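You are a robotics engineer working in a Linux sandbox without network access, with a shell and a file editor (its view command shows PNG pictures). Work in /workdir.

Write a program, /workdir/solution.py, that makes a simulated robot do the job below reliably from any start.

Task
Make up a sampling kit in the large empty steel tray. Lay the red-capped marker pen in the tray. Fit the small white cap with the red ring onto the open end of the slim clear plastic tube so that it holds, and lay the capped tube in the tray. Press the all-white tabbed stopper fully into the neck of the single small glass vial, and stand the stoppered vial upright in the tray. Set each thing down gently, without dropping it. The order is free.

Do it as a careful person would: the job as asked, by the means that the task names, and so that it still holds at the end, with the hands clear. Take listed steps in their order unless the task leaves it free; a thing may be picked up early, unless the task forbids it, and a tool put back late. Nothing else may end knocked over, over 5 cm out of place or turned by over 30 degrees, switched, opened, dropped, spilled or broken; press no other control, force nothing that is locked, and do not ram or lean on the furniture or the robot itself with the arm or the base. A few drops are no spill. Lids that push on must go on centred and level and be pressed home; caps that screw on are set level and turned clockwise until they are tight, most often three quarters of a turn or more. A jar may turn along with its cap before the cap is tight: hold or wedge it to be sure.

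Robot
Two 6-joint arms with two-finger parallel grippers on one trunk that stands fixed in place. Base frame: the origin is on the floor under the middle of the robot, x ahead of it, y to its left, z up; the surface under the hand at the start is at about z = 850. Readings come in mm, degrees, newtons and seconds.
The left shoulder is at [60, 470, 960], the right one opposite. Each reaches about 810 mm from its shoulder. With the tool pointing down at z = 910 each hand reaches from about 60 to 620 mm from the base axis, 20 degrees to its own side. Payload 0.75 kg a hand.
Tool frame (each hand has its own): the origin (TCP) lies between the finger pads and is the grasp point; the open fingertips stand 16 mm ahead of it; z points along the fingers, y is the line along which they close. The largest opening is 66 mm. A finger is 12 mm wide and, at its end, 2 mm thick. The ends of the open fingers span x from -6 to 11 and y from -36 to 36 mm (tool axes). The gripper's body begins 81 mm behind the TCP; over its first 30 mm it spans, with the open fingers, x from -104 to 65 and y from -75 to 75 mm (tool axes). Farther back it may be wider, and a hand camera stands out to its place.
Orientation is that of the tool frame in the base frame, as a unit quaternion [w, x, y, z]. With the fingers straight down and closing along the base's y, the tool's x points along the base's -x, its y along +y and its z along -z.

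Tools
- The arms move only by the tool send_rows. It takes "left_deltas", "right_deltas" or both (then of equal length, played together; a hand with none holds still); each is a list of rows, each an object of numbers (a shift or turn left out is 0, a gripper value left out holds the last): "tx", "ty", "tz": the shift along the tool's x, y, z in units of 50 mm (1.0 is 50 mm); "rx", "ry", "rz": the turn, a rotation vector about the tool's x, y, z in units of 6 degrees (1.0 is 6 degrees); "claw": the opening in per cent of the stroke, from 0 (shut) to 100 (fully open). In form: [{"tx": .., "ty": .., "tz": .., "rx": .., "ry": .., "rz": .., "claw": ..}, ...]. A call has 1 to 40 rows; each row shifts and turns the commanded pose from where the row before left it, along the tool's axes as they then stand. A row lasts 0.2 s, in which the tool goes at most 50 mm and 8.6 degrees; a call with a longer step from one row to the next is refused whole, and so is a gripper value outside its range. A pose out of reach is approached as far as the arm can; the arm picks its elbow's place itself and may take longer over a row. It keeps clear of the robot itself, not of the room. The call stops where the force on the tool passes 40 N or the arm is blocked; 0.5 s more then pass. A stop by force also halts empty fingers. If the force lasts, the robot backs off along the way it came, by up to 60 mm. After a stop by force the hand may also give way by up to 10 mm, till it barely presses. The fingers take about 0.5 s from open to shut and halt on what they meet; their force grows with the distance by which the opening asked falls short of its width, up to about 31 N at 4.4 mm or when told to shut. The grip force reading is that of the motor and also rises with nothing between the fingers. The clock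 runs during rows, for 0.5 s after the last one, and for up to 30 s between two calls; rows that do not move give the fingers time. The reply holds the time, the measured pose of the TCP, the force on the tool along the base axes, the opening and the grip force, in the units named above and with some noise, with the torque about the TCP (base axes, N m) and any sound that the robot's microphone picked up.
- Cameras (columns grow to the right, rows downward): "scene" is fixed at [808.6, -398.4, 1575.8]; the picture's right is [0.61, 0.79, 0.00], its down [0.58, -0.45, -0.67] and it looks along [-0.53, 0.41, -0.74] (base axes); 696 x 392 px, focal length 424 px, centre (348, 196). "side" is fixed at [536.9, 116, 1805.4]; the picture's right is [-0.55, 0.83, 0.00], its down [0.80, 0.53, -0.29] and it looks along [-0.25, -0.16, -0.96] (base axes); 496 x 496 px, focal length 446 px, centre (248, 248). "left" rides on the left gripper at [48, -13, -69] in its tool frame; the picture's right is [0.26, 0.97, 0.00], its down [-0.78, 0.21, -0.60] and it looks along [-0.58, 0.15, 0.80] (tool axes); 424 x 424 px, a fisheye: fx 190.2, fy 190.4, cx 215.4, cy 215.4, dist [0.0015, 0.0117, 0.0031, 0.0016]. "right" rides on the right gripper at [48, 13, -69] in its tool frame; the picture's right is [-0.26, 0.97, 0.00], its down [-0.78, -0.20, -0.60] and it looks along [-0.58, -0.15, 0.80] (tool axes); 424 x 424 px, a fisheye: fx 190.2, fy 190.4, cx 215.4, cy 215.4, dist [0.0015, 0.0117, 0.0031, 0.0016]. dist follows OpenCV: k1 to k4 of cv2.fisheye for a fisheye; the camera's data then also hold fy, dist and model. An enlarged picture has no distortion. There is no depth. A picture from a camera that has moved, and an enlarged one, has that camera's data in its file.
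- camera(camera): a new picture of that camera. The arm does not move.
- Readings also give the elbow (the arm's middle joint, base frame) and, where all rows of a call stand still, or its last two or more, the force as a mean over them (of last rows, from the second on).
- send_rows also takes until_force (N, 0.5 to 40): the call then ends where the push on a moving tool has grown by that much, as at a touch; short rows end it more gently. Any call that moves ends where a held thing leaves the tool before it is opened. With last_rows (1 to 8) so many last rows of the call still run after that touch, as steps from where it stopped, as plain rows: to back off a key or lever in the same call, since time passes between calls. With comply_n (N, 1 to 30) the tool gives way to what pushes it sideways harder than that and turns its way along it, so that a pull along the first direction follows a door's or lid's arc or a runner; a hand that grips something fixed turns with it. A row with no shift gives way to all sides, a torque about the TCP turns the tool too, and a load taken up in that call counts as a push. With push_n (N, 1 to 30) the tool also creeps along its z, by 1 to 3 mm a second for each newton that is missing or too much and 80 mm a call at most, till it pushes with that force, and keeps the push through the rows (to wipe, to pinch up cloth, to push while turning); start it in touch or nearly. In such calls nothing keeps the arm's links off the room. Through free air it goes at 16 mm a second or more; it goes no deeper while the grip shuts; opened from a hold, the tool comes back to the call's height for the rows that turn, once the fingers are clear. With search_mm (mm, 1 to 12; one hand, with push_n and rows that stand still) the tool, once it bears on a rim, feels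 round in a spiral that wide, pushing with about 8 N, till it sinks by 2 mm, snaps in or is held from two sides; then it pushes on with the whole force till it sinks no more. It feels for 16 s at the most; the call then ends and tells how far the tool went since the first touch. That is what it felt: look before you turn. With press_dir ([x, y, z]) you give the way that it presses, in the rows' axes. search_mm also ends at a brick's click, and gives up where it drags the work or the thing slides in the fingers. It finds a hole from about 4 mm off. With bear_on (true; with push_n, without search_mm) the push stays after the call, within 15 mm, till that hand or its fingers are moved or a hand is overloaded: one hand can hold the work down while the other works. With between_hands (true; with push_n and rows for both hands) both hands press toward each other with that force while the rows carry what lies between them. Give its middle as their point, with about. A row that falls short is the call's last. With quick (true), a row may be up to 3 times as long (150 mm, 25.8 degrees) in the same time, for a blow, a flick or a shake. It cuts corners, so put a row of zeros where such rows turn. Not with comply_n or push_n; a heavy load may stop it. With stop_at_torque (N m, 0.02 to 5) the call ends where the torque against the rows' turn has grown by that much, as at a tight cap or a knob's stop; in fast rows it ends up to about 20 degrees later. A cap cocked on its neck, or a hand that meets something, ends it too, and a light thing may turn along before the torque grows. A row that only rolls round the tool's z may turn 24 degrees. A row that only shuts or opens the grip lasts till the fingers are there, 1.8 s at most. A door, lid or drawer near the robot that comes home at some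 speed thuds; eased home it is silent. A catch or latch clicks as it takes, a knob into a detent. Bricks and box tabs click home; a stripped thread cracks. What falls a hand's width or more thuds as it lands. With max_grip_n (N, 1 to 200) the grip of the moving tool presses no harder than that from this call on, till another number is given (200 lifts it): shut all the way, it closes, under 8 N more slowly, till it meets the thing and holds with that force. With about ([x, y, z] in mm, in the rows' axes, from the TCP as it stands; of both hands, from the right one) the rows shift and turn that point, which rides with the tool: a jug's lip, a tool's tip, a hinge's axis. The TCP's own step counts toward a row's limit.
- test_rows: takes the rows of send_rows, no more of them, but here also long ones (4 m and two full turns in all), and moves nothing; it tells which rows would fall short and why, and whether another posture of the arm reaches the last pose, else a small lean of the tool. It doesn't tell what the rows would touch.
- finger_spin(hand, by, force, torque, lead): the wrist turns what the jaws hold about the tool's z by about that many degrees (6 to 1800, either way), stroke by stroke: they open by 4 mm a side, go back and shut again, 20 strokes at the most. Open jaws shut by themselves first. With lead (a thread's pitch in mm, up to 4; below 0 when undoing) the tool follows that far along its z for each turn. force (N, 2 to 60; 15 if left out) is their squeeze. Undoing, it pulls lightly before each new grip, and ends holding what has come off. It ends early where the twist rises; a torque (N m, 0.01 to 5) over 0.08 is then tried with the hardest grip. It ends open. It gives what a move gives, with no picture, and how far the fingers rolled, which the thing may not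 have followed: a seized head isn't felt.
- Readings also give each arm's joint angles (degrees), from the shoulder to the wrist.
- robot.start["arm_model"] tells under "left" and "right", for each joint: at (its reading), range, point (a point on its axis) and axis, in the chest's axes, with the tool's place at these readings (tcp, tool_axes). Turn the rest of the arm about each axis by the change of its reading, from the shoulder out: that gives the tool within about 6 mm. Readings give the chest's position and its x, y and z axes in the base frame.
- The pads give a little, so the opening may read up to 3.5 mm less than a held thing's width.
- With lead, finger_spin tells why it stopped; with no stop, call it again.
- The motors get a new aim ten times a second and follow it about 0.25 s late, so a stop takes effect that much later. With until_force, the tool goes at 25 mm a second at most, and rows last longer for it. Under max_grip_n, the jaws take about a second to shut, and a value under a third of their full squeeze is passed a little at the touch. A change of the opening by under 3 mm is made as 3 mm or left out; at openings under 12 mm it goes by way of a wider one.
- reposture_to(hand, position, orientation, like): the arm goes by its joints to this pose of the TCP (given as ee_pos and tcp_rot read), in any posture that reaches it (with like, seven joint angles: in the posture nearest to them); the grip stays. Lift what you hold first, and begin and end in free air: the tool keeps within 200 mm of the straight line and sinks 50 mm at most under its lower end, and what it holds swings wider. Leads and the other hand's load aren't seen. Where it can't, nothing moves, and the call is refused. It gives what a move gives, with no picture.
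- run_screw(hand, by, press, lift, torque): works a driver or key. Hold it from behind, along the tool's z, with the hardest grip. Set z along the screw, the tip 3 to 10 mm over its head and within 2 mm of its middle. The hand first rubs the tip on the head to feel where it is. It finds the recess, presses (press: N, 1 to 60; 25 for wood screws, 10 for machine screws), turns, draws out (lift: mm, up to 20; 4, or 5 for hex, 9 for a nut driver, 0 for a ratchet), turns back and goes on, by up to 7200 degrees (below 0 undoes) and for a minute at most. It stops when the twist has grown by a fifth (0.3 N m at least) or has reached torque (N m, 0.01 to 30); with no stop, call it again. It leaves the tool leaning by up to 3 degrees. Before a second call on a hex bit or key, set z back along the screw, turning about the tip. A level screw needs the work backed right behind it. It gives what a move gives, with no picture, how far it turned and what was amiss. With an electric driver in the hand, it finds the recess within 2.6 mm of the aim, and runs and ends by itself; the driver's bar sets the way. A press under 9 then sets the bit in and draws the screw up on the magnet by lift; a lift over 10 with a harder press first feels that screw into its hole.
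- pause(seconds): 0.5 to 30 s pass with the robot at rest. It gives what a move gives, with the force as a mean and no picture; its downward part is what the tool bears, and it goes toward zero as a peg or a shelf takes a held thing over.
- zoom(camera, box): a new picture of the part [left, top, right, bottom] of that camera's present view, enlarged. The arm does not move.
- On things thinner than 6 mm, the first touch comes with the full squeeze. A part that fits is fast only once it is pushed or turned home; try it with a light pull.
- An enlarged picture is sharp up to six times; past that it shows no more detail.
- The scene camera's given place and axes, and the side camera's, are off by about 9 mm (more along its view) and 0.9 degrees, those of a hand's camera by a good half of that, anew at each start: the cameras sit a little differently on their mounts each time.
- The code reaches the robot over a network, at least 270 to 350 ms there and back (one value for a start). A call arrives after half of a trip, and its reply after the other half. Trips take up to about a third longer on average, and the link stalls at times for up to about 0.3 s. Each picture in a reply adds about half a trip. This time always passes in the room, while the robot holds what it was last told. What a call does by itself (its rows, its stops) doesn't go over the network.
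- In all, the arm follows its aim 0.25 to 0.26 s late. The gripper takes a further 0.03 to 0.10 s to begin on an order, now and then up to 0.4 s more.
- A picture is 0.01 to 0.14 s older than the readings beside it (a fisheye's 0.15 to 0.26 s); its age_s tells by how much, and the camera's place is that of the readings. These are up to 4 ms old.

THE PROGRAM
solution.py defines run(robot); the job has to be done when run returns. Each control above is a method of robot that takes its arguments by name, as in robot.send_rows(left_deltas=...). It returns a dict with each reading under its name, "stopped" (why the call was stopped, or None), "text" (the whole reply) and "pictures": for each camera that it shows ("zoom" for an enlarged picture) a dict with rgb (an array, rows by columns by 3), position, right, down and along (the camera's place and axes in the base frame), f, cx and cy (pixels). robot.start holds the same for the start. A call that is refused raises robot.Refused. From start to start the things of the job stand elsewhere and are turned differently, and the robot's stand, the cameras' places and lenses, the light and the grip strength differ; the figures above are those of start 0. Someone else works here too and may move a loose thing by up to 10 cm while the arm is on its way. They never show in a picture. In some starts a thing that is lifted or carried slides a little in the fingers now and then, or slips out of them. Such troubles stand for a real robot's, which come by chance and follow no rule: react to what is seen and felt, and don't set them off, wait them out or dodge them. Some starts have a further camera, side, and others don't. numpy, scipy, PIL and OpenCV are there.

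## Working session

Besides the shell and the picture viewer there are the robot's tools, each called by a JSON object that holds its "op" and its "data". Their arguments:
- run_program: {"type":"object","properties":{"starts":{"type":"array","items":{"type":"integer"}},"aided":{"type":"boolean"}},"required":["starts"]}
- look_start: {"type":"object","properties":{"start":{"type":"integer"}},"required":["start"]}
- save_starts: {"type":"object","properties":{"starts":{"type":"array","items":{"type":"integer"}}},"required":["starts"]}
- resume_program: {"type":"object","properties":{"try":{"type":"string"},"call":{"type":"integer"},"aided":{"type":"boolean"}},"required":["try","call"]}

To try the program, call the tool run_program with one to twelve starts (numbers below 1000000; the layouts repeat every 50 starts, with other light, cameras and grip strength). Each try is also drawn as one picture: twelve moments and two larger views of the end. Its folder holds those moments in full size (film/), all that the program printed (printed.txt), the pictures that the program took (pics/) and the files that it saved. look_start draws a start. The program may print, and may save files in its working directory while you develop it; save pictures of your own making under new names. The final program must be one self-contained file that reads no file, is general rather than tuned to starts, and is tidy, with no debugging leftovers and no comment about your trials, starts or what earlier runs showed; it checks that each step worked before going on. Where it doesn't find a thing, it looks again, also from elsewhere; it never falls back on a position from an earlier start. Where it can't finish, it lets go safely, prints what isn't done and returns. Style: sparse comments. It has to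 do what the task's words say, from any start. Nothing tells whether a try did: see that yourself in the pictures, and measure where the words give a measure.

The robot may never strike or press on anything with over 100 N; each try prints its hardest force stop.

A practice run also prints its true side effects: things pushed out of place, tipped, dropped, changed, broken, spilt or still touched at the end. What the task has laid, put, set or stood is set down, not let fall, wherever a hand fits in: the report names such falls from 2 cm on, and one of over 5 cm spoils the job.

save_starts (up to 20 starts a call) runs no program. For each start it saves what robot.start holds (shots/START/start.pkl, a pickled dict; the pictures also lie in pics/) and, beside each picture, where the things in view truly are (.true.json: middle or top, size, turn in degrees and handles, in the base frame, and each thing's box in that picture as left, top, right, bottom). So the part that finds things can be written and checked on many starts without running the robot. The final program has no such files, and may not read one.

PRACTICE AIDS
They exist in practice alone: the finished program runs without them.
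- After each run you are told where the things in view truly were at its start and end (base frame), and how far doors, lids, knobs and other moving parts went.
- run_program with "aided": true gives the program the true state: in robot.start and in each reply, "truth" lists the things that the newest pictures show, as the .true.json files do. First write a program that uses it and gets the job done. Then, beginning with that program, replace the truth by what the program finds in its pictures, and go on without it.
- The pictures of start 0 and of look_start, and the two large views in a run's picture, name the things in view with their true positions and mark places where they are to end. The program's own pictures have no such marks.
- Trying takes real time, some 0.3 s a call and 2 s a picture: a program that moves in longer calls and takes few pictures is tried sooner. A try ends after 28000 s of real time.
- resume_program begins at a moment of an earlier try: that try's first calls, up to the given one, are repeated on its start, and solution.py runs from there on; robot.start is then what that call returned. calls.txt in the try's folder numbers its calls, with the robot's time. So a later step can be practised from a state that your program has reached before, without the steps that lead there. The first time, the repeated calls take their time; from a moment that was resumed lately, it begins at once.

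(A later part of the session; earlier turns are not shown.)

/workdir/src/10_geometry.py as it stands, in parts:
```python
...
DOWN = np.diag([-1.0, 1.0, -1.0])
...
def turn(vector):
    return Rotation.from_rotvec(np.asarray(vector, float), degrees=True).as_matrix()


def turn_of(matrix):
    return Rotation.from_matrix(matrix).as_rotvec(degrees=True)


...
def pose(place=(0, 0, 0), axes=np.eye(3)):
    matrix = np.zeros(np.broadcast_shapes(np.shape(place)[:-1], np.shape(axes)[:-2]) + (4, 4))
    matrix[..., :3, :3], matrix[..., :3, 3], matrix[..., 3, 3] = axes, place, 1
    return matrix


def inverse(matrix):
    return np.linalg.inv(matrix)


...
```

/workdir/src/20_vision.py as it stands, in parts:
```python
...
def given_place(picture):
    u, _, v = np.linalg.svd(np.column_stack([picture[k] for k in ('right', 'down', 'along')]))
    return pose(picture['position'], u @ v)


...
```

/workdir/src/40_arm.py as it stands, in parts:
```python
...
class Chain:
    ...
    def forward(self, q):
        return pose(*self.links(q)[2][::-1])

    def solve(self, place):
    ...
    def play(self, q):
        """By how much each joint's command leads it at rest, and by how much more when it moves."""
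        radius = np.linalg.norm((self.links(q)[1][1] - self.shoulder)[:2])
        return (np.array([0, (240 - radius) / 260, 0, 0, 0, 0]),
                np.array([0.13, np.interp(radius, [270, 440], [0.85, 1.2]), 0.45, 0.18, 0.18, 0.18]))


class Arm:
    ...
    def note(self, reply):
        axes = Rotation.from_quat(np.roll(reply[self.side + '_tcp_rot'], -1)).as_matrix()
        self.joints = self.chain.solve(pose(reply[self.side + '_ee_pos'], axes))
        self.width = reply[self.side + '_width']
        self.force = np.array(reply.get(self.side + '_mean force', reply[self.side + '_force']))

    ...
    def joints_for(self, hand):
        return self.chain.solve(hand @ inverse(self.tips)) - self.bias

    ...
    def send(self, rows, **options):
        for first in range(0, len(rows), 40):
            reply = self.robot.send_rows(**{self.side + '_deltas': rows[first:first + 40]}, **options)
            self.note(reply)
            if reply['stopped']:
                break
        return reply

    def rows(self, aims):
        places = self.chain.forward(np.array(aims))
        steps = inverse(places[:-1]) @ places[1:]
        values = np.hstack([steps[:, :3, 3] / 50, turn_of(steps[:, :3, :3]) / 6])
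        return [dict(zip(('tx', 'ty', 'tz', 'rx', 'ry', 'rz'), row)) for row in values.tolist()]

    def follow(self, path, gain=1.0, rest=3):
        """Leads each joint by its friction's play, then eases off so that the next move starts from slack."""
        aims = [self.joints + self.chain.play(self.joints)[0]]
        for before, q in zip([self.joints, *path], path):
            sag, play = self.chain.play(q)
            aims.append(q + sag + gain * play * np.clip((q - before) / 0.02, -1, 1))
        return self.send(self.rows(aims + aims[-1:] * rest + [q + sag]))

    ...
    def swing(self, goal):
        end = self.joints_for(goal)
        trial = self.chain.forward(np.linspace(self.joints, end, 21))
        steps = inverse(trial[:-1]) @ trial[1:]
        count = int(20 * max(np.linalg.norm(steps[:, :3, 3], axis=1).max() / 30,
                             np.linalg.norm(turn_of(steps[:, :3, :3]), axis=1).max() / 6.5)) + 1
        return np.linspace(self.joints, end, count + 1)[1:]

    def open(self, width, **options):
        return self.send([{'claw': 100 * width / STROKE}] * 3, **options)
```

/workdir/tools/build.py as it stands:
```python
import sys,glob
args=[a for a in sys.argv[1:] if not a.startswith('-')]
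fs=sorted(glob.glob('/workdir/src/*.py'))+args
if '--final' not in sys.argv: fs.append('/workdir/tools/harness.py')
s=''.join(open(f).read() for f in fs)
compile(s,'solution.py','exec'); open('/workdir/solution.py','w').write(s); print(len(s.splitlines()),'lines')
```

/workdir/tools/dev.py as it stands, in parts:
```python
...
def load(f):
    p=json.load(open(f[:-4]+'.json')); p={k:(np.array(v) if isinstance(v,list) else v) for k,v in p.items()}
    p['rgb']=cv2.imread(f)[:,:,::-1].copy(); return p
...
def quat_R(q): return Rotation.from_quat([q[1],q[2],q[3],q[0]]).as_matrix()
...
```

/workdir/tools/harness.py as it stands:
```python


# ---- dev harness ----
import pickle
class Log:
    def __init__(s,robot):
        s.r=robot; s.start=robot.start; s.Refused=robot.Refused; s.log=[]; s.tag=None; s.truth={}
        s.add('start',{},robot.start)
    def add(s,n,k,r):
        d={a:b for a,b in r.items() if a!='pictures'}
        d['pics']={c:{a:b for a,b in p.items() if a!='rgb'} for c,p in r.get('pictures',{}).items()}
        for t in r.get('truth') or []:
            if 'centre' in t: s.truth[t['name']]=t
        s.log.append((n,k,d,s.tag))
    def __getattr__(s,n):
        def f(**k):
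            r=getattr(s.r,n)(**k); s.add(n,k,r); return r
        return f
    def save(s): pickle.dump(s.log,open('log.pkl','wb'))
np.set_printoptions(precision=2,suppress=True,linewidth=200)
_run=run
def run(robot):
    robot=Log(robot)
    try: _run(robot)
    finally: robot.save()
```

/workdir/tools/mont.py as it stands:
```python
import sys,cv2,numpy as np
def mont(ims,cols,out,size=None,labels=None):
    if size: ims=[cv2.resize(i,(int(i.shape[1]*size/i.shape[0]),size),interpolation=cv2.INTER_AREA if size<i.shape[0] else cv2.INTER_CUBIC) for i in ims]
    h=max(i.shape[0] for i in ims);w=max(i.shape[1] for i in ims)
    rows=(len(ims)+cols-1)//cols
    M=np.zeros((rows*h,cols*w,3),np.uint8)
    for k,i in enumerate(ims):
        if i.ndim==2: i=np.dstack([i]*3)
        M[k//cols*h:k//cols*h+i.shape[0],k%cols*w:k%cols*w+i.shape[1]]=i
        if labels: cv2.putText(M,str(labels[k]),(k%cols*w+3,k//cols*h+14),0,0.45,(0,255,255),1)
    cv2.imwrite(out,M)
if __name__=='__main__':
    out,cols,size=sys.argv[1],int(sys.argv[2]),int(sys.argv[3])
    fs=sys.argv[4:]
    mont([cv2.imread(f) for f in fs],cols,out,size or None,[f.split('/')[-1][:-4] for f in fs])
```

```bash
cd /workdir && python3 - <<'EOF'
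import sys; sys.path.insert(0,'/workdir/tools')
from dev import *
for run in ('runs/005_start0','runs/005_start11','runs/007_start3'):
    L=pickle.load(open(run+'/log.pkl','rb')); last=None;k=0
    for n,kw,r,tag in L:
        if 'left_ee_pos' in r: last=r
        for c,p in r['pics'].items():
            h=kw.get('camera',c)
            if h in('left','right') and k<8:
                k+=1; m=inverse(pose(last[h+'_ee_pos'],quat_R(last[h+'_tcp_rot'])))@given_place(p); print(run,n,h,m[:3,3],turn_of(m[:3,:3]))
EOF
```

```text
runs/005_start0 start right [ 46.93  12.87 -69.7 ] [-25.56 -33.33 100.81]
runs/005_start0 start left [ 48.26 -12.6  -68.84] [-31.09 -23.98  72.41]
runs/005_start0 camera right [ 46.84  12.66 -69.61] [-25.51 -33.48 100.78]
runs/005_start0 camera right [ 46.55  12.64 -68.66] [-25.58 -33.26 100.83]
runs/005_start0 camera right [ 46.72  13.   -69.74] [-25.57 -33.43 100.72]
runs/005_start0 camera right [ 46.5   12.81 -69.58] [-25.57 -33.39 100.84]
runs/005_start0 camera right [ 47.11  12.7  -69.91] [-25.6  -33.39 100.8 ]
runs/005_start0 camera right [ 46.97  11.93 -69.62] [-25.74 -33.29 100.83]
runs/005_start11 start right [ 48.12  11.74 -69.61] [-25.58 -33.44 100.9 ]
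runs/005_start11 start left [ 47.61 -12.3  -68.82] [-31.05 -24.04  72.6 ]
runs/005_start11 camera right [ 48.38  12.36 -69.59] [-25.8  -33.5  100.93]
runs/005_start11 camera right [ 48.16  12.56 -70.47] [-25.6  -33.46 100.96]
runs/005_start11 camera right [ 48.43  12.27 -69.93] [-25.59 -33.46 100.92]
runs/005_start11 camera right [ 48.21  12.66 -69.99] [-25.57 -33.35 100.9 ]
runs/005_start11 camera right [ 48.38  11.43 -69.83] [-25.69 -33.4  100.9 ]
runs/005_start11 camera right [ 48.61  12.33 -69.9 ] [-25.62 -33.36 100.96]
runs/007_start3 start right [ 47.66  13.14 -69.63] [-25.89 -33.42 100.79]
runs/007_start3 start left [ 47.75 -13.3  -69.25] [-31.23 -23.86  72.43]
runs/007_start3 zoom left [ 47.85 -12.89 -69.  ] [-31.28 -23.95  72.53]
runs/007_start3 zoom right [ 47.87  13.15 -69.64] [-25.84 -33.34 100.79]
runs/007_start3 zoom left [ 47.73 -12.86 -69.26] [-31.3  -23.98  72.48]
runs/007_start3 zoom right [ 47.83  13.25 -69.63] [-25.76 -33.36 100.74]
runs/007_start3 zoom left [ 47.73 -12.86 -69.16] [-31.29 -24.01  72.47]
runs/007_start3 zoom right [ 48.06  13.18 -69.7 ] [-25.79 -33.25 100.85]
```

{"op": "run_program", "data": {"starts": [0,5], "aided": true}}

```text
start 0: the program ran to its end; ended at 240 s after 125 calls; force stops 0; side effects: none; picture: runs/008_start0/film.png
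truly, at the start (base frame, mm): marker pen middle [444.0, 230.0, 859.0], turned 2.0 degrees; steel instrument tray top [542.0, -21.0, 851.0], turned -36.0 degrees; plastic reservoir tube middle [348.0, 72.0, 859.0], turned -91.0 degrees; white tabbed stopper middle [356.0, -288.0, 860.0], turned 42.0 degrees; vial neck top [453.0, -295.0, 882.0], turned -68.0 degrees; empty glass vial middle [453.0, -295.0, 872.0], turned -68.0 degrees; red-ringed cap middle [300.0, -50.0, 864.0], turned -90.0 degrees; steel instrument tray middle [542.0, -21.0, 861.0], turned -36.0 degrees
truly, at the end (base frame, mm): marker pen middle [444.0, 230.0, 859.0], turned 2.0 degrees; steel instrument tray top [542.0, -21.0, 851.0], turned -36.0 degrees; plastic reservoir tube middle [348.0, 72.0, 859.0], turned -91.0 degrees; white tabbed stopper middle [356.0, -288.0, 860.0], turned 42.0 degrees; vial neck top [453.0, -295.0, 882.0], turned -68.0 degrees; empty glass vial middle [453.0, -295.0, 872.0], turned -68.0 degrees; red-ringed cap middle [300.0, -50.0, 864.0], turned -90.0 degrees; steel instrument tray middle [542.0, -21.0, 861.0], turned -36.0 degrees; lab balance tare button middle [741.0, 170.0, 911.0], slid to -0.0 (shut 0.0, open 2.0)
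truly, parts that move: front carton flap turns from 0 (shut) to 180 (open) degrees: 104 at the start, 104 to 104 on the way, 104 at the end; lab balance tare button slides from 0 (shut) to 2 (open) mm: -0 at the start, -0 to -0 on the way, -0 at the end
[250, -250, 950] 0 [1.03 2.45 2.04] [1.62 0.88 0.88]
[250, -250, 950] 1 [0.99 1.29 1.2 ] [-1.08  0.46 -0.24]
[250, -250, 950] 2 [1.28 0.98 1.63] [0.96 1.11 0.71]
[250, -250, 950] 3 [1.31 1.46 0.9 ] [ 0.27 -0.09 -0.85]
[250, -250, 950] 4 [1.28 0.84 0.9 ] [-0.84  0.32  0.08]
[250, -250, 950] 5 [1.44 0.58 0.87] [-0.08  0.68 -0.54]
[250, -250, 950] 6 [0.96 0.57 0.46] [-0.14 -0.09  0.43]
[250, -250, 950] 7 [1.24 1.33 1.63] [ 0.71 -0.86  1.19]
[250, -250, 950] 8 [0.99 1.45 0.37] [ 0.34 -0.09 -0.11]
[250, -250, 950] 9 [0.73 0.8  1.19] [-0.68  0.16 -0.96]
[350, -150, 950] 0 [0.53 1.44 1.77] [-0.46 -1.12 -1.29]
[350, -150, 950] 1 [2.39 0.97 0.9 ] [0.14 0.51 0.73]
[350, -150, 950] 2 [0.58 0.83 1.45] [-0.86  0.98 -0.64]
[350, -150, 950] 3 [1.45 1.3  0.39] [-0.32 -0.19  0.12]
[350, -150, 950] 4 [1.14 0.97 1.86] [-1.01 -1.53 -0.3 ]
[350, -150, 950] 5 [2.12 1.48 1.4 ] [ 1.01 -0.92 -0.3 ]
[350, -150, 950] 6 [1.11 1.19 0.22] [ 0.08 -0.19 -0.08]
[350, -150, 950] 7 [1.88 1.52 0.67] [-0.07 -0.19 -0.64]
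[350, -150, 950] 8 [1.84 1.94 2.21] [-0.13 -2.21  0.15]
[350, -150, 950] 9 [2.17 1.57 0.75] [ 0.67 -0.01 -0.33]
[450, -250, 950] 0 [1.26 0.48 0.49] [ 0.06  0.37 -0.31]
[450, -250, 950] 1 [0.68 1.29 0.96] [ 0.12  0.9  -0.3 ]
[450, -250, 950] 2 [0.85 1.32 1.93] [-1.36 -1.24  0.57]
[450, -250, 950] 3 [1.55 2.67 3.12] [2.78 0.94 1.04]
[450, -250, 950] 4 [1.77 1.58 1.97] [ 1.12 -0.11  1.61]
[450, -250, 950] 5 [1.84 0.75 0.86] [-0.64 -0.34  0.47]
[450, -250, 950] 6 [1.99 1.84 0.94] [-0.51  0.02 -0.79]
[450, -250, 950] 7 [0.65 0.56 1.44] [-0.57 -0.15  1.32]
[450, -250, 950] 8 [1.49 1.19 1.8 ] [ 0.3  -0.92  1.52]
[450, -250, 950] 9 [0.84 1.43 2.3 ] [1.54 0.58 1.61]
[350, 0, 950] 0 [3.18 4.73 6.04] [0.73 0.21 5.99]
[350, 0, 950] 1 [1.51 5.99 1.79] [ 0.16 -0.37  1.74]
[350, 0, 950] 2 [1.3 6.2 1.7] [-0.75 -0.46  1.45]
[350, 0, 950] 3 [3.8  1.92 6.52] [ 0.33 -0.57 -6.48]
[350, 0, 950] 4 [2.15 1.66 1.5 ] [-0.56  1.36  0.28]
[350, 0, 950] 5 [5.82 1.98 2.21] [ 1.21 -0.49  1.78]
[350, 0, 950] 6 [3.49 3.19 3.04] [ 0.18 -1.92 -2.36]
[350, 0, 950] 7 [1.53 2.93 0.93] [ 0.59 -0.23  0.69]
[350, 0, 950] 8 [2.04 3.37 1.12] [ 1.1   0.08 -0.21]
[350, 0, 950] 9 [1.96 0.75 3.49] [-0.74 -0.51  3.37]

start 5: the program ran to its end; ended at 247 s after 125 calls; force stops 0; side effects: none; picture: runs/008_start5/film.png
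truly, at the start (base frame, mm): marker pen middle [390.0, 180.0, 859.0], turned 9.0 degrees; steel instrument tray top [476.0, -74.0, 851.0], turned -66.0 degrees; plastic reservoir tube middle [298.0, 22.0, 859.0], turned -91.0 degrees; white tabbed stopper middle [295.0, -181.0, 860.0], turned -43.0 degrees; vial neck top [442.0, -228.0, 882.0], turned 152.0 degrees; empty glass vial middle [442.0, -228.0, 872.0], turned 152.0 degrees; red-ringed cap middle [250.0, -100.0, 864.0], turned -90.0 degrees; steel instrument tray middle [476.0, -74.0, 861.0], turned -66.0 degrees; lab balance tare button middle [691.0, 120.0, 911.0], slid to -0.0 (shut 0.0, open 2.0)
truly, at the end (base frame, mm): marker pen middle [390.0, 180.0, 859.0], turned 9.0 degrees; steel instrument tray top [476.0, -74.0, 851.0], turned -66.0 degrees; plastic reservoir tube middle [298.0, 22.0, 859.0], turned -91.0 degrees; white tabbed stopper middle [295.0, -181.0, 860.0], turned -43.0 degrees; vial neck top [442.0, -228.0, 882.0], turned 152.0 degrees; empty glass vial middle [442.0, -228.0, 872.0], turned 152.0 degrees; steel instrument tray middle [476.0, -74.0, 861.0], turned -66.0 degrees; red-ringed cap middle [250.0, -100.0, 864.0], turned -90.0 degrees; lab balance tare button middle [691.0, 120.0, 911.0], slid to -0.0 (shut 0.0, open 2.0)
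truly, parts that move: lab balance tare button slides from 0 (shut) to 2 (open) mm: -0 at the start, -0 to -0 on the way, -0 at the end; front carton flap turns from 0 (shut) to 180 (open) degrees: 104 at the start, 104 to 104 on the way, 104 at the end
[250, -250, 950] 0 [4.04 1.87 1.58] [0.17 1.12 1.11]
[250, -250, 950] 1 [1.59 1.2  0.29] [ 0.2   0.1  -0.18]
[250, -250, 950] 2 [1.51 1.91 2.02] [-1.5  -1.1  -0.78]
[250, -250, 950] 3 [1.29 2.94 0.87] [0.7  0.37 0.34]
[250, -250, 950] 4 [0.49 1.21 0.28] [ 0.16 -0.06 -0.22]
[250, -250, 950] 5 [0.84 0.94 1.81] [-0.57 -1.21 -1.22]
[250, -250, 950] 6 [0.6  3.47 2.86] [-1.33 -1.73 -1.85]
[250, -250, 950] 7 [1.88 2.6  2.6 ] [1.27 1.63 1.58]
[250, -250, 950] 8 [0.15 1.11 0.73] [-0.36  0.4   0.49]
[250, -250, 950] 9 [1.2  1.67 1.47] [-0.73 -0.91 -0.89]
[350, -150, 950] 0 [1.56 1.83 2.21] [-1.4  -1.11  1.3 ]
[350, -150, 950] 1 [2.58 2.22 1.64] [ 0.34  1.58 -0.27]
[350, -150, 950] 2 [1.41 1.43 1.74] [-1.5  -0.85 -0.25]
[350, -150, 950] 3 [0.59 1.88 0.59] [-0.52 -0.21 -0.18]
[350, -150, 950] 4 [3.26 4.28 1.8 ] [-0.24 -0.55 -1.69]
[350, -150, 950] 5 [1.09 1.1  2.74] [-0.38  0.14  2.71]
[350, -150, 950] 6 [2.51 1.59 0.76] [ 0.67 -0.19 -0.29]
[350, -150, 950] 7 [0.52 0.56 0.88] [-0.5  -0.34 -0.64]
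[350, -150, 950] 8 [1.29 1.44 1.82] [-0.86 -0.86 -1.35]
[350, -150, 950] 9 [2.05 1.15 1.16] [ 0.16 -0.03  1.15]
[450, -250, 950] 0 [0.29 1.44 0.96] [-0.43  0.3   0.81]
[450, -250, 950] 1 [1.17 1.43 1.35] [ 0.02 -1.29 -0.4 ]
[450, -250, 950] 2 [3.21 4.36 3.8 ] [-0.16 -0.71 -3.73]
[450, -250, 950] 3 [2.16 2.23 1.68] [-0.15 -0.29  1.64]
[450, -250, 950] 4 [1.85 0.48 0.84] [ 0.1  -0.83 -0.06]
[450, -250, 950] 5 [0.95 1.02 1.83] [ 0.26 -1.23 -1.33]
[450, -250, 950] 6 [0.85 1.73 1.18] [-1.17  0.09 -0.17]
[450, -250, 950] 7 [2.67 2.66 1.78] [1.09 0.08 1.41]
[450, -250, 950] 8 [1.58 1.39 1.33] [-0.36 -0.71 -1.07]
[450, -250, 950] 9 [0.77 0.9  1.22] [-0.91  0.57 -0.57]
[350, 0, 950] 0 [1.22 5.53 9.09] [0.02 0.41 9.08]
[350, 0, 950] 1 [ 3.42  6.14 10.24] [ 0.15  0.47 10.23]
[350, 0, 950] 2 [4.11 2.68 0.94] [ 0.29 -0.71 -0.53]
[350, 0, 950] 3 [4.87 2.17 2.02] [-0.74 -0.49  1.81]
[350, 0, 950] 4 [2.37 2.04 0.82] [ 0.08  0.81 -0.11]
[350, 0, 950] 5 [4.13 1.84 3.88] [-0.19  0.07  3.88]
[350, 0, 950] 6 [4.34 1.22 5.29] [-0.76  0.    5.23]
[350, 0, 950] 7 [2.28 3.82 4.55] [1.04 1.77 4.06]
[350, 0, 950] 8 [1.23 3.92 0.65] [0.63 0.17 0.08]
[350, 0, 950] 9 [ 4.18 10.14  4.26] [ 1.17 -0.81 -4.01]
```

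```bash
cd /workdir && cat > tools/an5.py <<'EOF'
from dev import *
def series(run,h='right'):
    L=pickle.load(open(run+'/log.pkl','rb'))
    class Rb: start=dict(L[0][2],pictures=L[0][2]['pics'])
    a=Arm(Rb,h); C=a.chain.forward(a.joints); out=[]
    for n,k,r,tag in L:
        if n in('send_rows','pause'):
            P=[]
            for row in k.get(h+'_deltas',[]):
                g=lambda s:np.array([row.get(s+x,0) for x in 'xyz'])
                C=C@pose(50*g('t'),turn(6*g('r'))); P.append(a.chain.solve(C))
            q0=a.joints; a.note(r); out.append((q0,np.array(P),a.joints,tag,r))
    return a,out
if __name__=='__main__':
    a,S=series(sys.argv[1]); i0,i1=map(int,sys.argv[2:4])
    for q0,P,q1,tag,r in S[i0:i1]:
        if not tag: print('--');continue
        d=a.joints_for(tag[1])-q0
        print(tag[2],' | '.join('%5.2f %5.2f pk%5.2f e%5.2f'%(d[j],q1[j]-q0[j],P[-2,j]-q1[j],P[-1,j]-q1[j]) for j in (0,1,2,4)), r['right_force'])
EOF
cd tools && python3 an5.py ../runs/008_start5 33 64; python3 an5.py ../runs/008_start5 95 125
```

```text
0 -0.09 -0.15 pk-0.18 e-0.05 | -0.14 -0.35 pk-1.65 e-0.47 |  0.77  1.17 pk 0.27 e-0.18 | -0.47 -0.58 pk-0.17 e 0.00 [-4.5, -7.0, -6.0]
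1  0.06  0.17 pk-0.02 e-0.16 |  0.21  0.62 pk 0.32 e-0.87 | -0.39 -0.72 pk-0.31 e 0.14 |  0.10  0.19 pk 0.10 e-0.09 [8.1, 10.3, 3.8]
2 -0.11 -0.19 pk-0.22 e-0.08 | -0.40 -0.97 pk-1.48 e-0.30 |  0.32  0.91 pk 0.01 e-0.44 | -0.09 -0.36 pk 0.01 e 0.19 [-5.6, -6.1, -5.0]
0  0.20  0.20 pk 0.05 e-0.08 |  0.34  0.94 pk 0.28 e-0.90 | -0.20 -0.93 pk-0.18 e 0.28 |  0.12  0.41 pk 0.08 e-0.10 [4.0, 3.9, 1.3]
1 -0.00 -0.03 pk-0.06 e-0.06 | -0.60 -0.97 pk-1.71 e-0.52 |  0.72  1.15 pk 0.30 e-0.15 | -0.29 -0.27 pk-0.30 e-0.13 [-6.0, -6.8, -5.6]
2  0.03  0.21 pk-0.11 e-0.24 |  0.37  0.65 pk 0.38 e-0.81 | -0.42 -0.79 pk-0.25 e 0.21 | -0.02  0.07 pk-0.39 e-0.22 [4.4, 5.9, 0.2]
0 -0.57 -0.75 pk-0.19 e-0.07 |  0.62  0.43 pk 0.57 e-0.63 | -1.58 -1.51 pk-0.30 e 0.15 |  0.95  0.91 pk 0.00 e-0.18 [1.5, 1.2, -0.5]
1  0.18  0.15 pk 0.10 e-0.03 |  0.20  0.52 pk 0.25 e-0.95 | -0.07 -0.33 pk-0.05 e 0.41 |  0.04  0.14 pk-0.10 e-0.28 [6.8, 8.2, 3.3]
2  0.03  0.18 pk-0.05 e-0.18 | -0.32 -0.62 pk-1.85 e-0.65 |  0.26  0.75 pk 0.37 e-0.08 | -0.10 -0.28 pk-0.27 e-0.09 [-2.4, -1.9, -0.7]
0  0.20  0.09 pk 0.05 e-0.08 | -0.58 -0.73 pk-1.68 e-0.49 |  1.14  1.46 pk 0.06 e-0.40 | -0.57 -0.90 pk 0.06 e 0.24 [0.3, 0.9, -1.1]
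1  0.11 -0.01 pk 0.17 e 0.04 |  0.15  0.58 pk 0.27 e-0.92 | -0.32 -0.97 pk-0.19 e 0.26 |  0.33  0.73 pk 0.03 e-0.15 [8.8, 9.4, 2.9]
2  0.11  0.15 pk 0.14 e 0.01 | -0.43 -0.51 pk-2.01 e-0.82 |  0.66  0.82 pk 0.54 e 0.09 | -0.39 -0.47 pk-0.25 e-0.07 [7.3, 8.2, 2.2]
0 -2.17 -2.33 pk 0.03 e 0.16 | -0.01  0.03 pk 0.23 e-0.88 | -2.15 -1.70 pk-0.78 e-0.34 |  2.16  2.08 pk 0.19 e 0.01 [0.3, -1.3, -3.8]
1  0.16  0.37 pk 0.07 e-0.06 | -0.04 -0.42 pk-1.70 e-0.50 | -0.45 -0.66 pk-0.56 e-0.12 |  0.08 -0.05 pk 0.31 e 0.14 [-0.7, -0.8, -3.0]
2 -0.22 -0.33 pk-0.07 e 0.05 |  0.38  0.56 pk 0.49 e-0.70 |  0.22  0.28 pk 0.28 e-0.17 |  0.13  0.21 pk 0.24 e 0.06 [8.0, 5.9, 2.2]
0  2.08  2.24 pk 0.03 e-0.10 |  0.52  0.60 pk 0.42 e-0.77 |  1.18  1.05 pk 0.40 e-0.05 | -2.02 -1.72 pk-0.42 e-0.24 [-1.8, -1.8, -1.5]
1 -0.16 -0.16 pk-0.24 e-0.10 | -0.07 -0.21 pk-1.83 e-0.64 |  0.13  0.39 pk 0.15 e-0.31 | -0.30 -0.91 pk 0.19 e 0.37 [-1.3, -1.2, -3.1]
2  0.00 -0.07 pk-0.02 e-0.03 |  0.13  0.05 pk 0.63 e-0.55 | -0.26 -0.66 pk-0.35 e 0.09 |  0.61  1.17 pk-0.01 e-0.18 [2.7, 1.5, 0.1]
0  1.43  1.50 pk 0.02 e-0.11 |  0.44  0.87 pk 0.19 e-1.01 | -3.10 -3.40 pk-0.06 e 0.40 |  2.59  2.57 pk 0.02 e-0.16 [7.6, 8.9, 2.3]
1 -0.08 -0.19 pk-0.14 e-0.01 | -0.43 -0.63 pk-2.00 e-0.80 |  0.30  0.51 pk 0.63 e 0.18 |  0.02  0.15 pk-0.10 e-0.28 [3.0, 3.6, 1.3]
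2  0.11  0.15 pk 0.09 e-0.04 |  0.20  0.22 pk 0.38 e-0.83 | -0.21 -0.19 pk-0.30 e 0.15 | -0.13 -0.24 pk-0.35 e-0.17 [-0.7, 0.1, -0.9]
0 -1.39 -1.44 pk-0.12 e 0.01 | -0.18 -0.41 pk-1.76 e-0.57 |  3.16  3.42 pk 0.34 e-0.11 | -2.91 -3.27 pk 0.00 e 0.18 [-1.9, -2.2, -3.9]
1  0.05  0.07 pk 0.12 e-0.02 |  0.23  0.37 pk 0.48 e-0.71 | -0.26 -0.53 pk-0.28 e 0.17 |  0.36  0.66 pk 0.05 e-0.12 [0.6, -0.1, -1.1]
2 -0.03 -0.05 pk-0.13 e 0.01 | -0.14 -0.28 pk-1.75 e-0.56 |  0.28  0.62 pk 0.28 e-0.18 | -0.31 -0.59 pk-0.02 e 0.16 [-5.6, -7.7, -5.9]
0  1.06  1.17 pk 0.01 e-0.11 | -1.90 -1.68 pk-1.92 e-0.74 |  1.75  1.66 pk 0.36 e-0.09 |  0.23  0.35 pk 0.21 e 0.03 [-2.2, -1.7, -3.6]
1 -0.11 -0.17 pk-0.19 e-0.06 | -0.22 -0.37 pk-1.76 e-0.59 |  0.09  0.07 pk 0.39 e-0.06 | -0.12 -0.28 pk 0.01 e 0.19 [-1.3, -1.3, -4.1]
2  0.06  0.14 pk-0.01 e-0.14 |  0.15  0.21 pk 0.51 e-0.66 |  0.03  0.20 pk 0.23 e-0.23 |  0.16  0.26 pk 0.27 e 0.09 [-2.2, -2.6, -2.6]
0 -0.79 -0.91 pk-0.15 e-0.02 |  1.19  1.39 pk 0.31 e-0.88 | -1.12 -1.64 pk-0.16 e 0.29 | -0.41 -0.18 pk-0.31 e-0.13 [-5.4, -6.4, -4.1]
1  0.11  0.19 pk 0.03 e-0.10 | -0.20 -0.15 pk-2.12 e-0.93 |  0.53  0.65 pk 0.62 e 0.17 | -0.23 -0.32 pk-0.23 e-0.05 [4.0, 5.0, -0.7]
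2 -0.07 -0.13 pk-0.18 e-0.04 | -0.06 -0.26 pk-1.91 e-0.72 | -0.12 -0.04 pk-0.36 e 0.09 |  0.09 -0.03 pk 0.26 e 0.07 [8.3, 9.4, 2.7]
2  0.05 -18.70 pk 0.06 e 0.19 |  0.21  3.69 pk 0.31 e-0.89 | -0.08 -5.12 pk-0.19 e 0.25 |  0.12  2.02 pk-0.11 e-0.28 [-7.8, -3.8, -5.9]
0 -0.24 -0.24 pk-0.26 e-0.14 |  0.12 -0.01 pk-0.58 e-1.77 | -0.24 -0.24 pk 0.93 e 1.36 |  0.07  0.10 pk-0.52 e-0.69 [-1.3, -2.9, -1.8]
1  0.00 -0.01 pk-0.08 e-0.12 |  0.12  0.44 pk-0.88 e-2.09 |  0.00  0.47 pk 0.89 e 0.88 | -0.03 -0.24 pk-0.65 e-0.47 [15.4, 23.9, 5.6]
2  0.02  0.03 pk-0.01 e-0.13 | -0.32 -1.11 pk-2.51 e-1.29 | -0.47 -0.74 pk 0.74 e 1.17 |  0.22  0.36 pk-0.45 e-0.62 [-11.1, -18.4, -8.1]
0  0.16  0.10 pk 0.08 e-0.06 |  1.53  2.05 pk-0.66 e-1.85 | -0.98 -1.35 pk 1.14 e 1.57 |  0.37  0.41 pk-0.51 e-0.68 [-0.8, -2.3, -1.4]
1  0.06  0.06 pk 0.06 e-0.06 | -0.52 -0.42 pk-3.11 e-1.93 |  0.37  1.35 pk 0.96 e 0.56 | -0.04 -0.55 pk-0.31 e-0.16 [14.7, 25.0, 5.3]
2  0.00 -0.02 pk-0.04 e-0.04 | -0.10 -0.92 pk-2.30 e-1.11 | -0.99 -1.42 pk 0.54 e 1.01 |  0.51  0.75 pk-0.21 e-0.40 [-10.4, -14.9, -6.3]
0  0.48  0.47 pk 0.10 e-0.02 | -0.01  0.08 pk-1.98 e-1.20 |  0.28  0.88 pk 0.82 e 0.40 |  0.75  0.47 pk 0.08 e-0.11 [11.8, 19.3, 6.8]
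1  0.02  0.09 pk 0.02 e-0.09 | -0.10  0.12 pk-2.61 e-1.42 | -0.60 -0.49 pk-0.18 e 0.29 |  0.29  0.20 pk 0.17 e-0.02 [13.1, 21.0, 6.7]
2 -0.07 -0.25 pk-0.07 e 0.08 | -0.21 -0.15 pk-2.66 e-1.48 | -0.11 -0.13 pk-0.18 e 0.30 |  0.09  0.22 pk 0.05 e-0.14 [-5.3, -8.2, -6.0]
0 -0.52 -0.37 pk-0.20 e-0.06 | -0.33 -0.26 pk-2.74 e-1.54 |  2.48  1.43 pk 1.78 e 1.34 | -2.33 -1.63 pk-1.02 e-0.84 [-9.8, -16.8, -8.5]
1 -0.15 -0.11 pk-0.24 e-0.10 | -0.06  0.21 pk-2.99 e-1.79 |  1.05  0.93 pk 1.85 e 1.39 | -0.70 -0.71 pk-0.99 e-0.81 [-1.8, -2.3, -2.4]
2 -0.04 -0.03 pk-0.25 e-0.12 | -0.28 -0.67 pk-2.59 e-1.39 |  0.12  0.50 pk 1.45 e 1.01 |  0.00 -0.08 pk-0.68 e-0.72 [-10.0, -15.9, -7.5]
0  1.26  1.31 pk-0.03 e-0.16 |  0.19  0.48 pk-0.52 e-1.73 | -1.92 -2.87 pk 1.59 e 2.05 |  1.82  2.39 pk-1.15 e-1.33 [-7.1, -12.2, -4.9]
1 -0.04 -0.03 pk-0.32 e-0.18 | -0.28 -0.45 pk-2.72 e-1.51 |  0.95  1.66 pk 1.72 e 1.26 | -0.57 -1.16 pk-0.88 e-0.70 [-4.7, -8.3, -3.3]
2 -0.02 -0.04 pk-0.25 e-0.15 |  0.17  0.42 pk-0.58 e-1.78 | -0.71 -1.14 pk 1.30 e 1.74 |  0.59  0.74 pk-0.70 e-0.87 [10.4, 16.8, 6.2]
0 -1.25 -1.38 pk-0.16 e-0.03 | -0.24  0.04 pk-3.19 e-2.00 |  1.71  1.92 pk 1.84 e 1.42 | -1.42 -1.40 pk-1.00 e-0.83 [13.5, 20.0, 6.4]
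1  0.13  0.28 pk-0.06 e-0.18 | -0.28 -0.48 pk-3.04 e-1.81 | -0.21  0.39 pk 0.43 e 0.84 | -0.02 -0.58 pk-0.45 e-0.28 [13.2, 22.3, 6.1]
2 -0.16 -0.11 pk-0.36 e-0.23 |  0.20 -0.11 pk-0.33 e-1.51 | -0.60 -0.78 pk 0.62 e 1.04 |  0.56  0.73 pk-0.30 e-0.46 [6.0, 9.9, 3.3]
0  0.62  0.50 pk-0.00 e-0.12 | -2.88 -2.78 pk-2.71 e-1.51 |  5.34  5.94 pk 0.69 e 0.26 | -2.14 -2.38 pk-0.30 e-0.14 [4.0, 4.1, -1.0]
1  0.11  0.20 pk-0.10 e-0.22 | -0.11 -0.16 pk-2.67 e-1.46 | -0.61 -0.29 pk-0.49 e-0.05 |  0.24  0.01 pk 0.27 e 0.09 [13.6, 21.6, 6.1]
2 -0.09 -0.09 pk-0.33 e-0.21 |  0.05 -0.30 pk 0.09 e-1.10 | -0.32 -0.67 pk-0.14 e 0.30 |  0.23  0.65 pk-0.15 e-0.33 [-5.3, -8.3, -5.0]
0 -0.27 -0.44 pk-0.15 e-0.02 |  3.52  3.76 pk-0.17 e-1.38 | -4.34 -4.71 pk 0.21 e 0.68 |  1.11  0.99 pk-0.02 e-0.21 [10.3, 15.8, 5.8]
1  0.18  0.19 pk 0.08 e-0.04 | -0.24 -0.22 pk-2.58 e-1.39 |  0.37  0.99 pk 0.48 e 0.06 |  0.12  0.09 pk 0.01 e-0.19 [-0.5, -1.6, -2.8]
2 -0.02 -0.05 pk-0.12 e-0.01 | -0.01  0.10 pk-2.19 e-1.51 | -0.62 -1.61 pk 0.63 e 1.06 |  0.02  0.29 pk-0.29 e-0.46 [10.7, 19.1, 7.5]
0 -0.40 -0.38 pk-0.15 e-0.03 |  0.54  0.86 pk-0.65 e-1.84 | -0.69 -1.50 pk 1.46 e 1.88 |  0.77  1.29 pk-0.83 e-0.99 [-3.1, -5.2, -4.1]
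1 -0.02 -0.01 pk-0.18 e-0.04 | -0.32 -0.11 pk-3.21 e-2.02 |  0.81  1.14 pk 1.92 e 1.49 | -0.52 -0.60 pk-1.05 e-0.89 [1.0, 2.0, -1.7]
2 -0.01 -0.11 pk-0.04 e 0.05 | -0.21 -0.32 pk-3.16 e-1.93 | -0.34 -0.16 pk 0.94 e 1.34 |  0.08 -0.19 pk-0.47 e-0.63 [12.5, 20.4, 6.6]
0  0.05  0.22 pk 0.00 e-0.12 | -0.02  0.04 pk-3.20 e-1.99 | -0.04  0.64 pk 0.22 e 0.65 |  0.26 -0.25 pk 0.06 e-0.12 [11.0, 17.5, 3.8]
1 -0.17 -0.13 pk-0.31 e-0.16 | -0.06 -0.68 pk-2.55 e-1.37 | -0.68 -1.47 pk 0.95 e 1.44 |  0.51  0.96 pk-0.36 e-0.56 [-12.6, -19.5, -8.4]
2 -0.04 -0.18 pk-0.13 e-0.01 |  0.62  1.45 pk-0.99 e-2.19 |  0.78  0.02 pk 2.65 e 2.19 | -0.44  0.16 pk-1.35 e-1.16 [-10.2, -15.2, -7.7]
```

```bash
cd /workdir && sed -n '/^def run/,$p' runs/004_start1/solution.py | head -50; python3 tools/an2.py runs/004_start1/log.pkl | head -30
```

```text
def run(robot):
    robot=Log(robot)
    s=robot.start
    cmd={h:(np.array(s[h+'_ee_pos']),quat_to_R(s[h+'_tcp_rot'])) for h in('left','right')}
    def go(h,p,R,still=0,**k):
        p=np.array(p,float)
        rows=rows_between(*cmd[h],p,R,**k)+[{}]*still
        robot.tag=(h,p,R)
        r=robot.send_rows(**{h+'_deltas':rows}); cmd[h]=(p,R)
        return r
    try:
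        go('left',[280,300,1100],DOWN)
        h='right'
        p=np.array([350,-150,980.])
        go(h,p,DOWN)
        for i in range(3): r=robot.pause(seconds=1)
        print(r['text'])
        for ax in range(3):
            for d in [2]*10+[-2]*20+[2]*10:
                p=p.copy(); p[ax]+=d
                go(h,p,DOWN,still=2)
        rng=np.random.default_rng(0)
        for i in range(40):
            p=np.array([rng.uniform(250,520),rng.uniform(-300,50),rng.uniform(960,1050)])
            R=Rz(rng.uniform(-40,60))@DOWN
            go(h,p,R,still=2,step=[10,25,45][i%3] if i else 25)
        r=robot.reposture_to(hand=h,position=[350,-150,980],orientation=[0,0,1,0]); print(r['text'])
        r=robot.reposture_to(hand=h,position=[352,-150,980],orientation=[0,0,1,0]); print(r['text'])
        print(robot.test_rows(right_deltas=[{'tx':-1}]*10)['text'])
    finally: robot.save()
[-0.06 -0.19 -0.21 -0.02 -0.15 -0.18 -0.19 -0.28 -0.32 -0.12  0.02  0.14  0.05  0.31  0.14  0.33  0.12  0.09  0.22  0.18  0.09  0.41  0.15  0.33  0.05  0.36  0.15  0.27  0.13  0.17  0.   -0.18 -0.08
 -0.24 -0.17 -0.2  -0.27 -0.17 -0.12 -0.2  -0.01  0.02  0.26  0.09  0.12]
[-0.1 -0.1 -0.2 -0.1 -0.1 -0.2 -0.2 -0.2 -0.4 -0.1  0.   0.1  0.1  0.3  0.2  0.3  0.1  0.1  0.2  0.2  0.1  0.4  0.1  0.4  0.1  0.3  0.2  0.2  0.2  0.1  0.  -0.1 -0.2 -0.2 -0.2 -0.2 -0.2 -0.2 -0.1
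 -0.2  0.   0.   0.2  0.1  0.2]
[-0.2  -0.19 -0.19 -0.19 -0.19 -0.19 -0.19 -0.19 -0.19 -0.19  0.19  0.19  0.19  0.19  0.19  0.19  0.19  0.19  0.19  0.2   0.2   0.2   0.2   0.2   0.2   0.2   0.2   0.21  0.21  0.21 -0.21 -0.21 -0.21
 -0.2  -0.2  -0.2  -0.2  -0.2  -0.2  -0.2   0.18  0.18  0.18  0.17  0.17]
[ 0.4  0.3  0.5  0.4  0.1  0.3  0.3  0.4  0.1  0.4  0.   0.1  0.  -0.1  0.   0.   0.  -0.1  0.  -0.1 -0.3 -0.3 -0.2 -0.2 -0.4 -0.3 -0.1 -0.3 -0.2 -0.4 -0.1  0.   0.   0.   0.   0.   0.   0.   0.3
  0.1  0.2  0.4  0.1  0.4  0.1]
[ 0.1  0.  -0.8 -0.5 -0.2 -0.3 -0.5 -0.5 -0.3 -0.5 -0.1  0.2  0.3  0.5  0.1  0.5  0.3  0.4  0.3  0.4  0.4  0.5  0.3  0.2  0.6  0.3  0.1  0.5  0.5  0.5  0.  -0.2 -0.3 -0.1 -0.2 -0.7 -0.5 -0.4 -0.3
 -0.4 -0.2 -0.6 -0.1 -0.6 -0.2]
[-0.3  0.   0.1  0.2  0.   0.1  0.2  0.2  0.2  0.   0.   0.  -0.1 -0.1 -0.1 -0.1 -0.1 -0.1 -0.1 -0.2 -0.1 -0.2 -0.1  0.  -0.2 -0.1  0.  -0.2 -0.2 -0.1  0.   0.1  0.   0.   0.1  0.3  0.   0.2  0.
  0.3  0.   0.2  0.   0.1  0.1]
t: 195.6
left_ee_pos: [280.2, 302.1, 1100.8]
left_tcp_rot: [0.0, -0.003, 1.0, -0.006]
left_force: [-0.6, 0.0, 0.6]
left_moment: [0.0, -0.01, 0.03]
left_width: 66.0
left_grip_force: 0.0
left_joint angles: [37.0, -15.4, 0.0, 98.6, 0.5, 96.5, 37.3]
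left_elbow: [41.9, 483.1, 1264.8]
right_ee_pos: [450.6, -72.0, 998.4]
right_tcp_rot: [0.002, -0.033, 0.999, 0.002]
right_force: [-5.6, -5.6, 0.8]
right_moment: [0.28, -0.17, -0.01]
right_width: 66.0
right_grip_force: 0.0
right_joint angles: [45.5, 54.5, 0.0, 13.5, 0.0, 111.8, 41.7]
right_elbow: [255.1, -271.2, 1086.0]
right hand out of reach, approached as far as the arm can: row 10 (row 10: the arm is stretched; short by 16.0 mm and 4.0 degrees)
```

View /workdir/v/a.png

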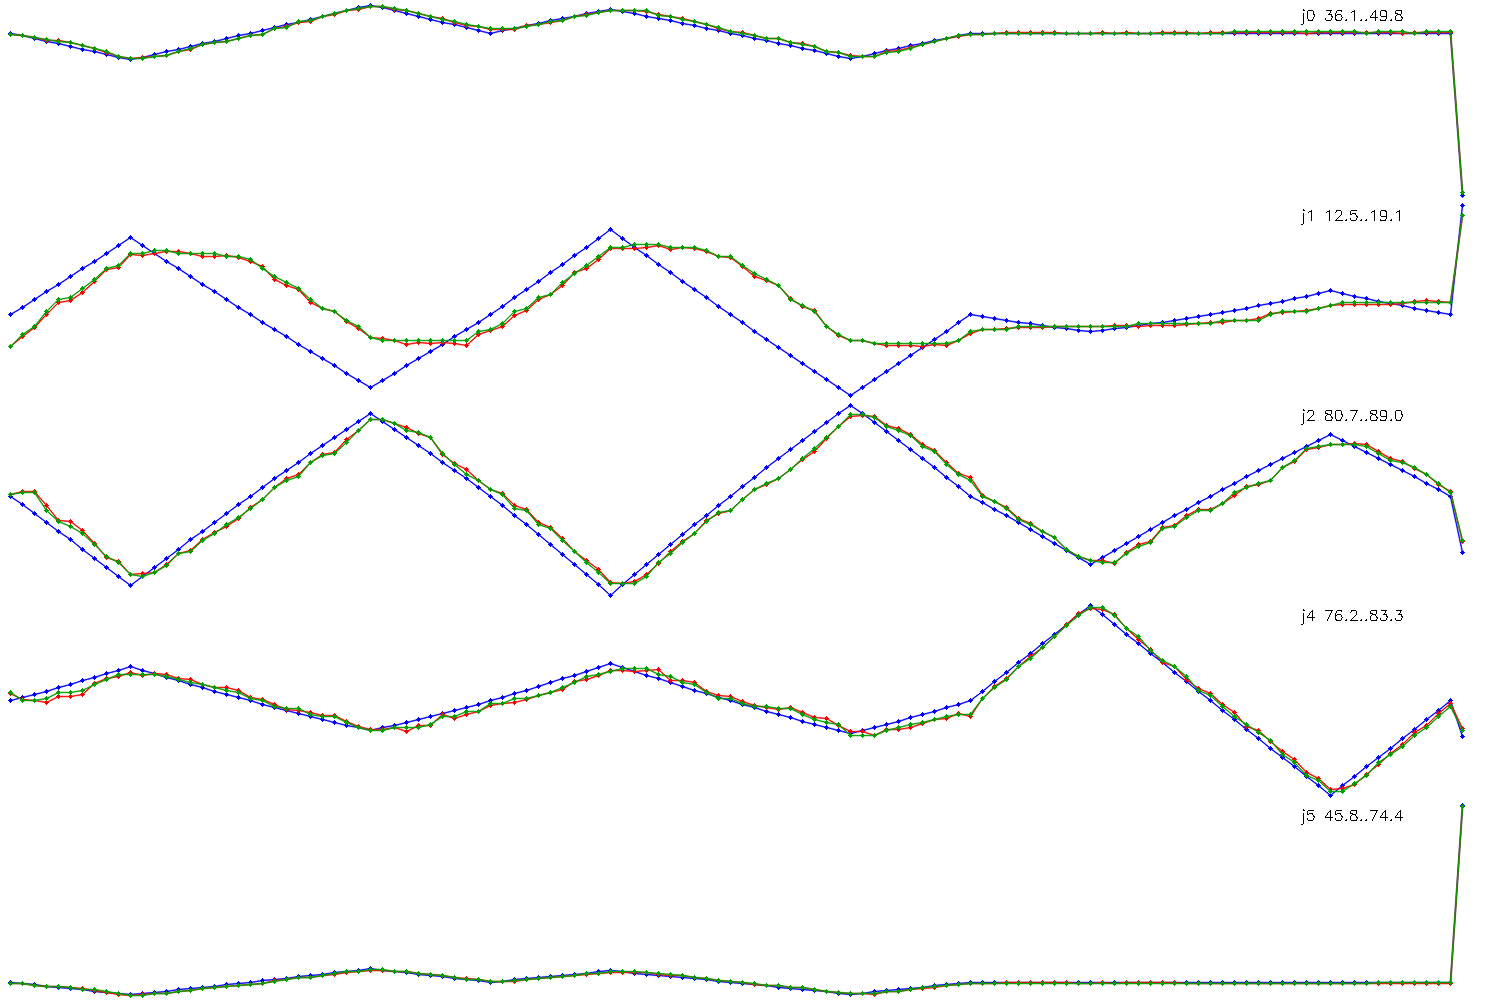

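```bash
cd /workdir && cat > exp/e2.py <<'EOF'

def run(robot):
    L,R=Arm(robot,'left'),Arm(robot,'right')
    L.follow(L.swing(pose([280,420,1100],DOWN)))
    a=R
    a.follow(a.swing(pose([400,-200,950],DOWN)))
    q=a.joints+a.chain.play(a.joints)[0]; q0=a.joints.copy()
    def step(ds,rest=2):
        nonlocal q
        aims=[q]+[q+np.array(d) for d in ds]; q=aims[-1]
        r=a.send(a.rows(aims+[q]*rest)); print(q-q0,a.joints-q0,a.force,r[a.side+'_moment'],r['chest position'])
    W=np.eye(6)
    print('still'); [step([0*W[0]]) for _ in range(6)]
    print('tiny'); [step([0.04*W[0]]) for _ in range(24)]
    print('alt'); [step([0.7*W[0]*(-1)**(k+1)]) for k in range(12)]
    print('alt long rest'); [step([0.7*W[0]*(-1)**(k+1)],12) for k in range(8)]
    print('slow'); [step(np.linspace(0,1,11)[1:,None]*0.7*W[0]*(-1)**(k+1)) for k in range(8)]
    print('elbow'); [step([0.1*W[2]]) for _ in range(20)]
    print('pause')
    for k in range(5): a.note(robot.pause(seconds=1)); print(a.joints-q0,a.force)
EOF
python3 tools/build.py exp/e2.py; python3 - <<'EOF'
import pickle
L=pickle.load(open('/workdir/runs/008_start5/log.pkl','rb'))
print(set(l for x in L for l in x[2]['text'].split('\n') if ':' not in l[:22]))
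EOF
```

```text
471 lines
{"right joints allow a turn about the tool's z of: [110.0, -230.0]", "right joints allow a turn about the tool's z of: [120.0, -220.0]", "right joints allow a turn about the tool's z of: [130.0, -220.0]", "right joints allow a turn about the tool's z of: [140.0, -200.0]", "left joints allow a turn about the tool's z of: [180.0, -160.0]"}
```

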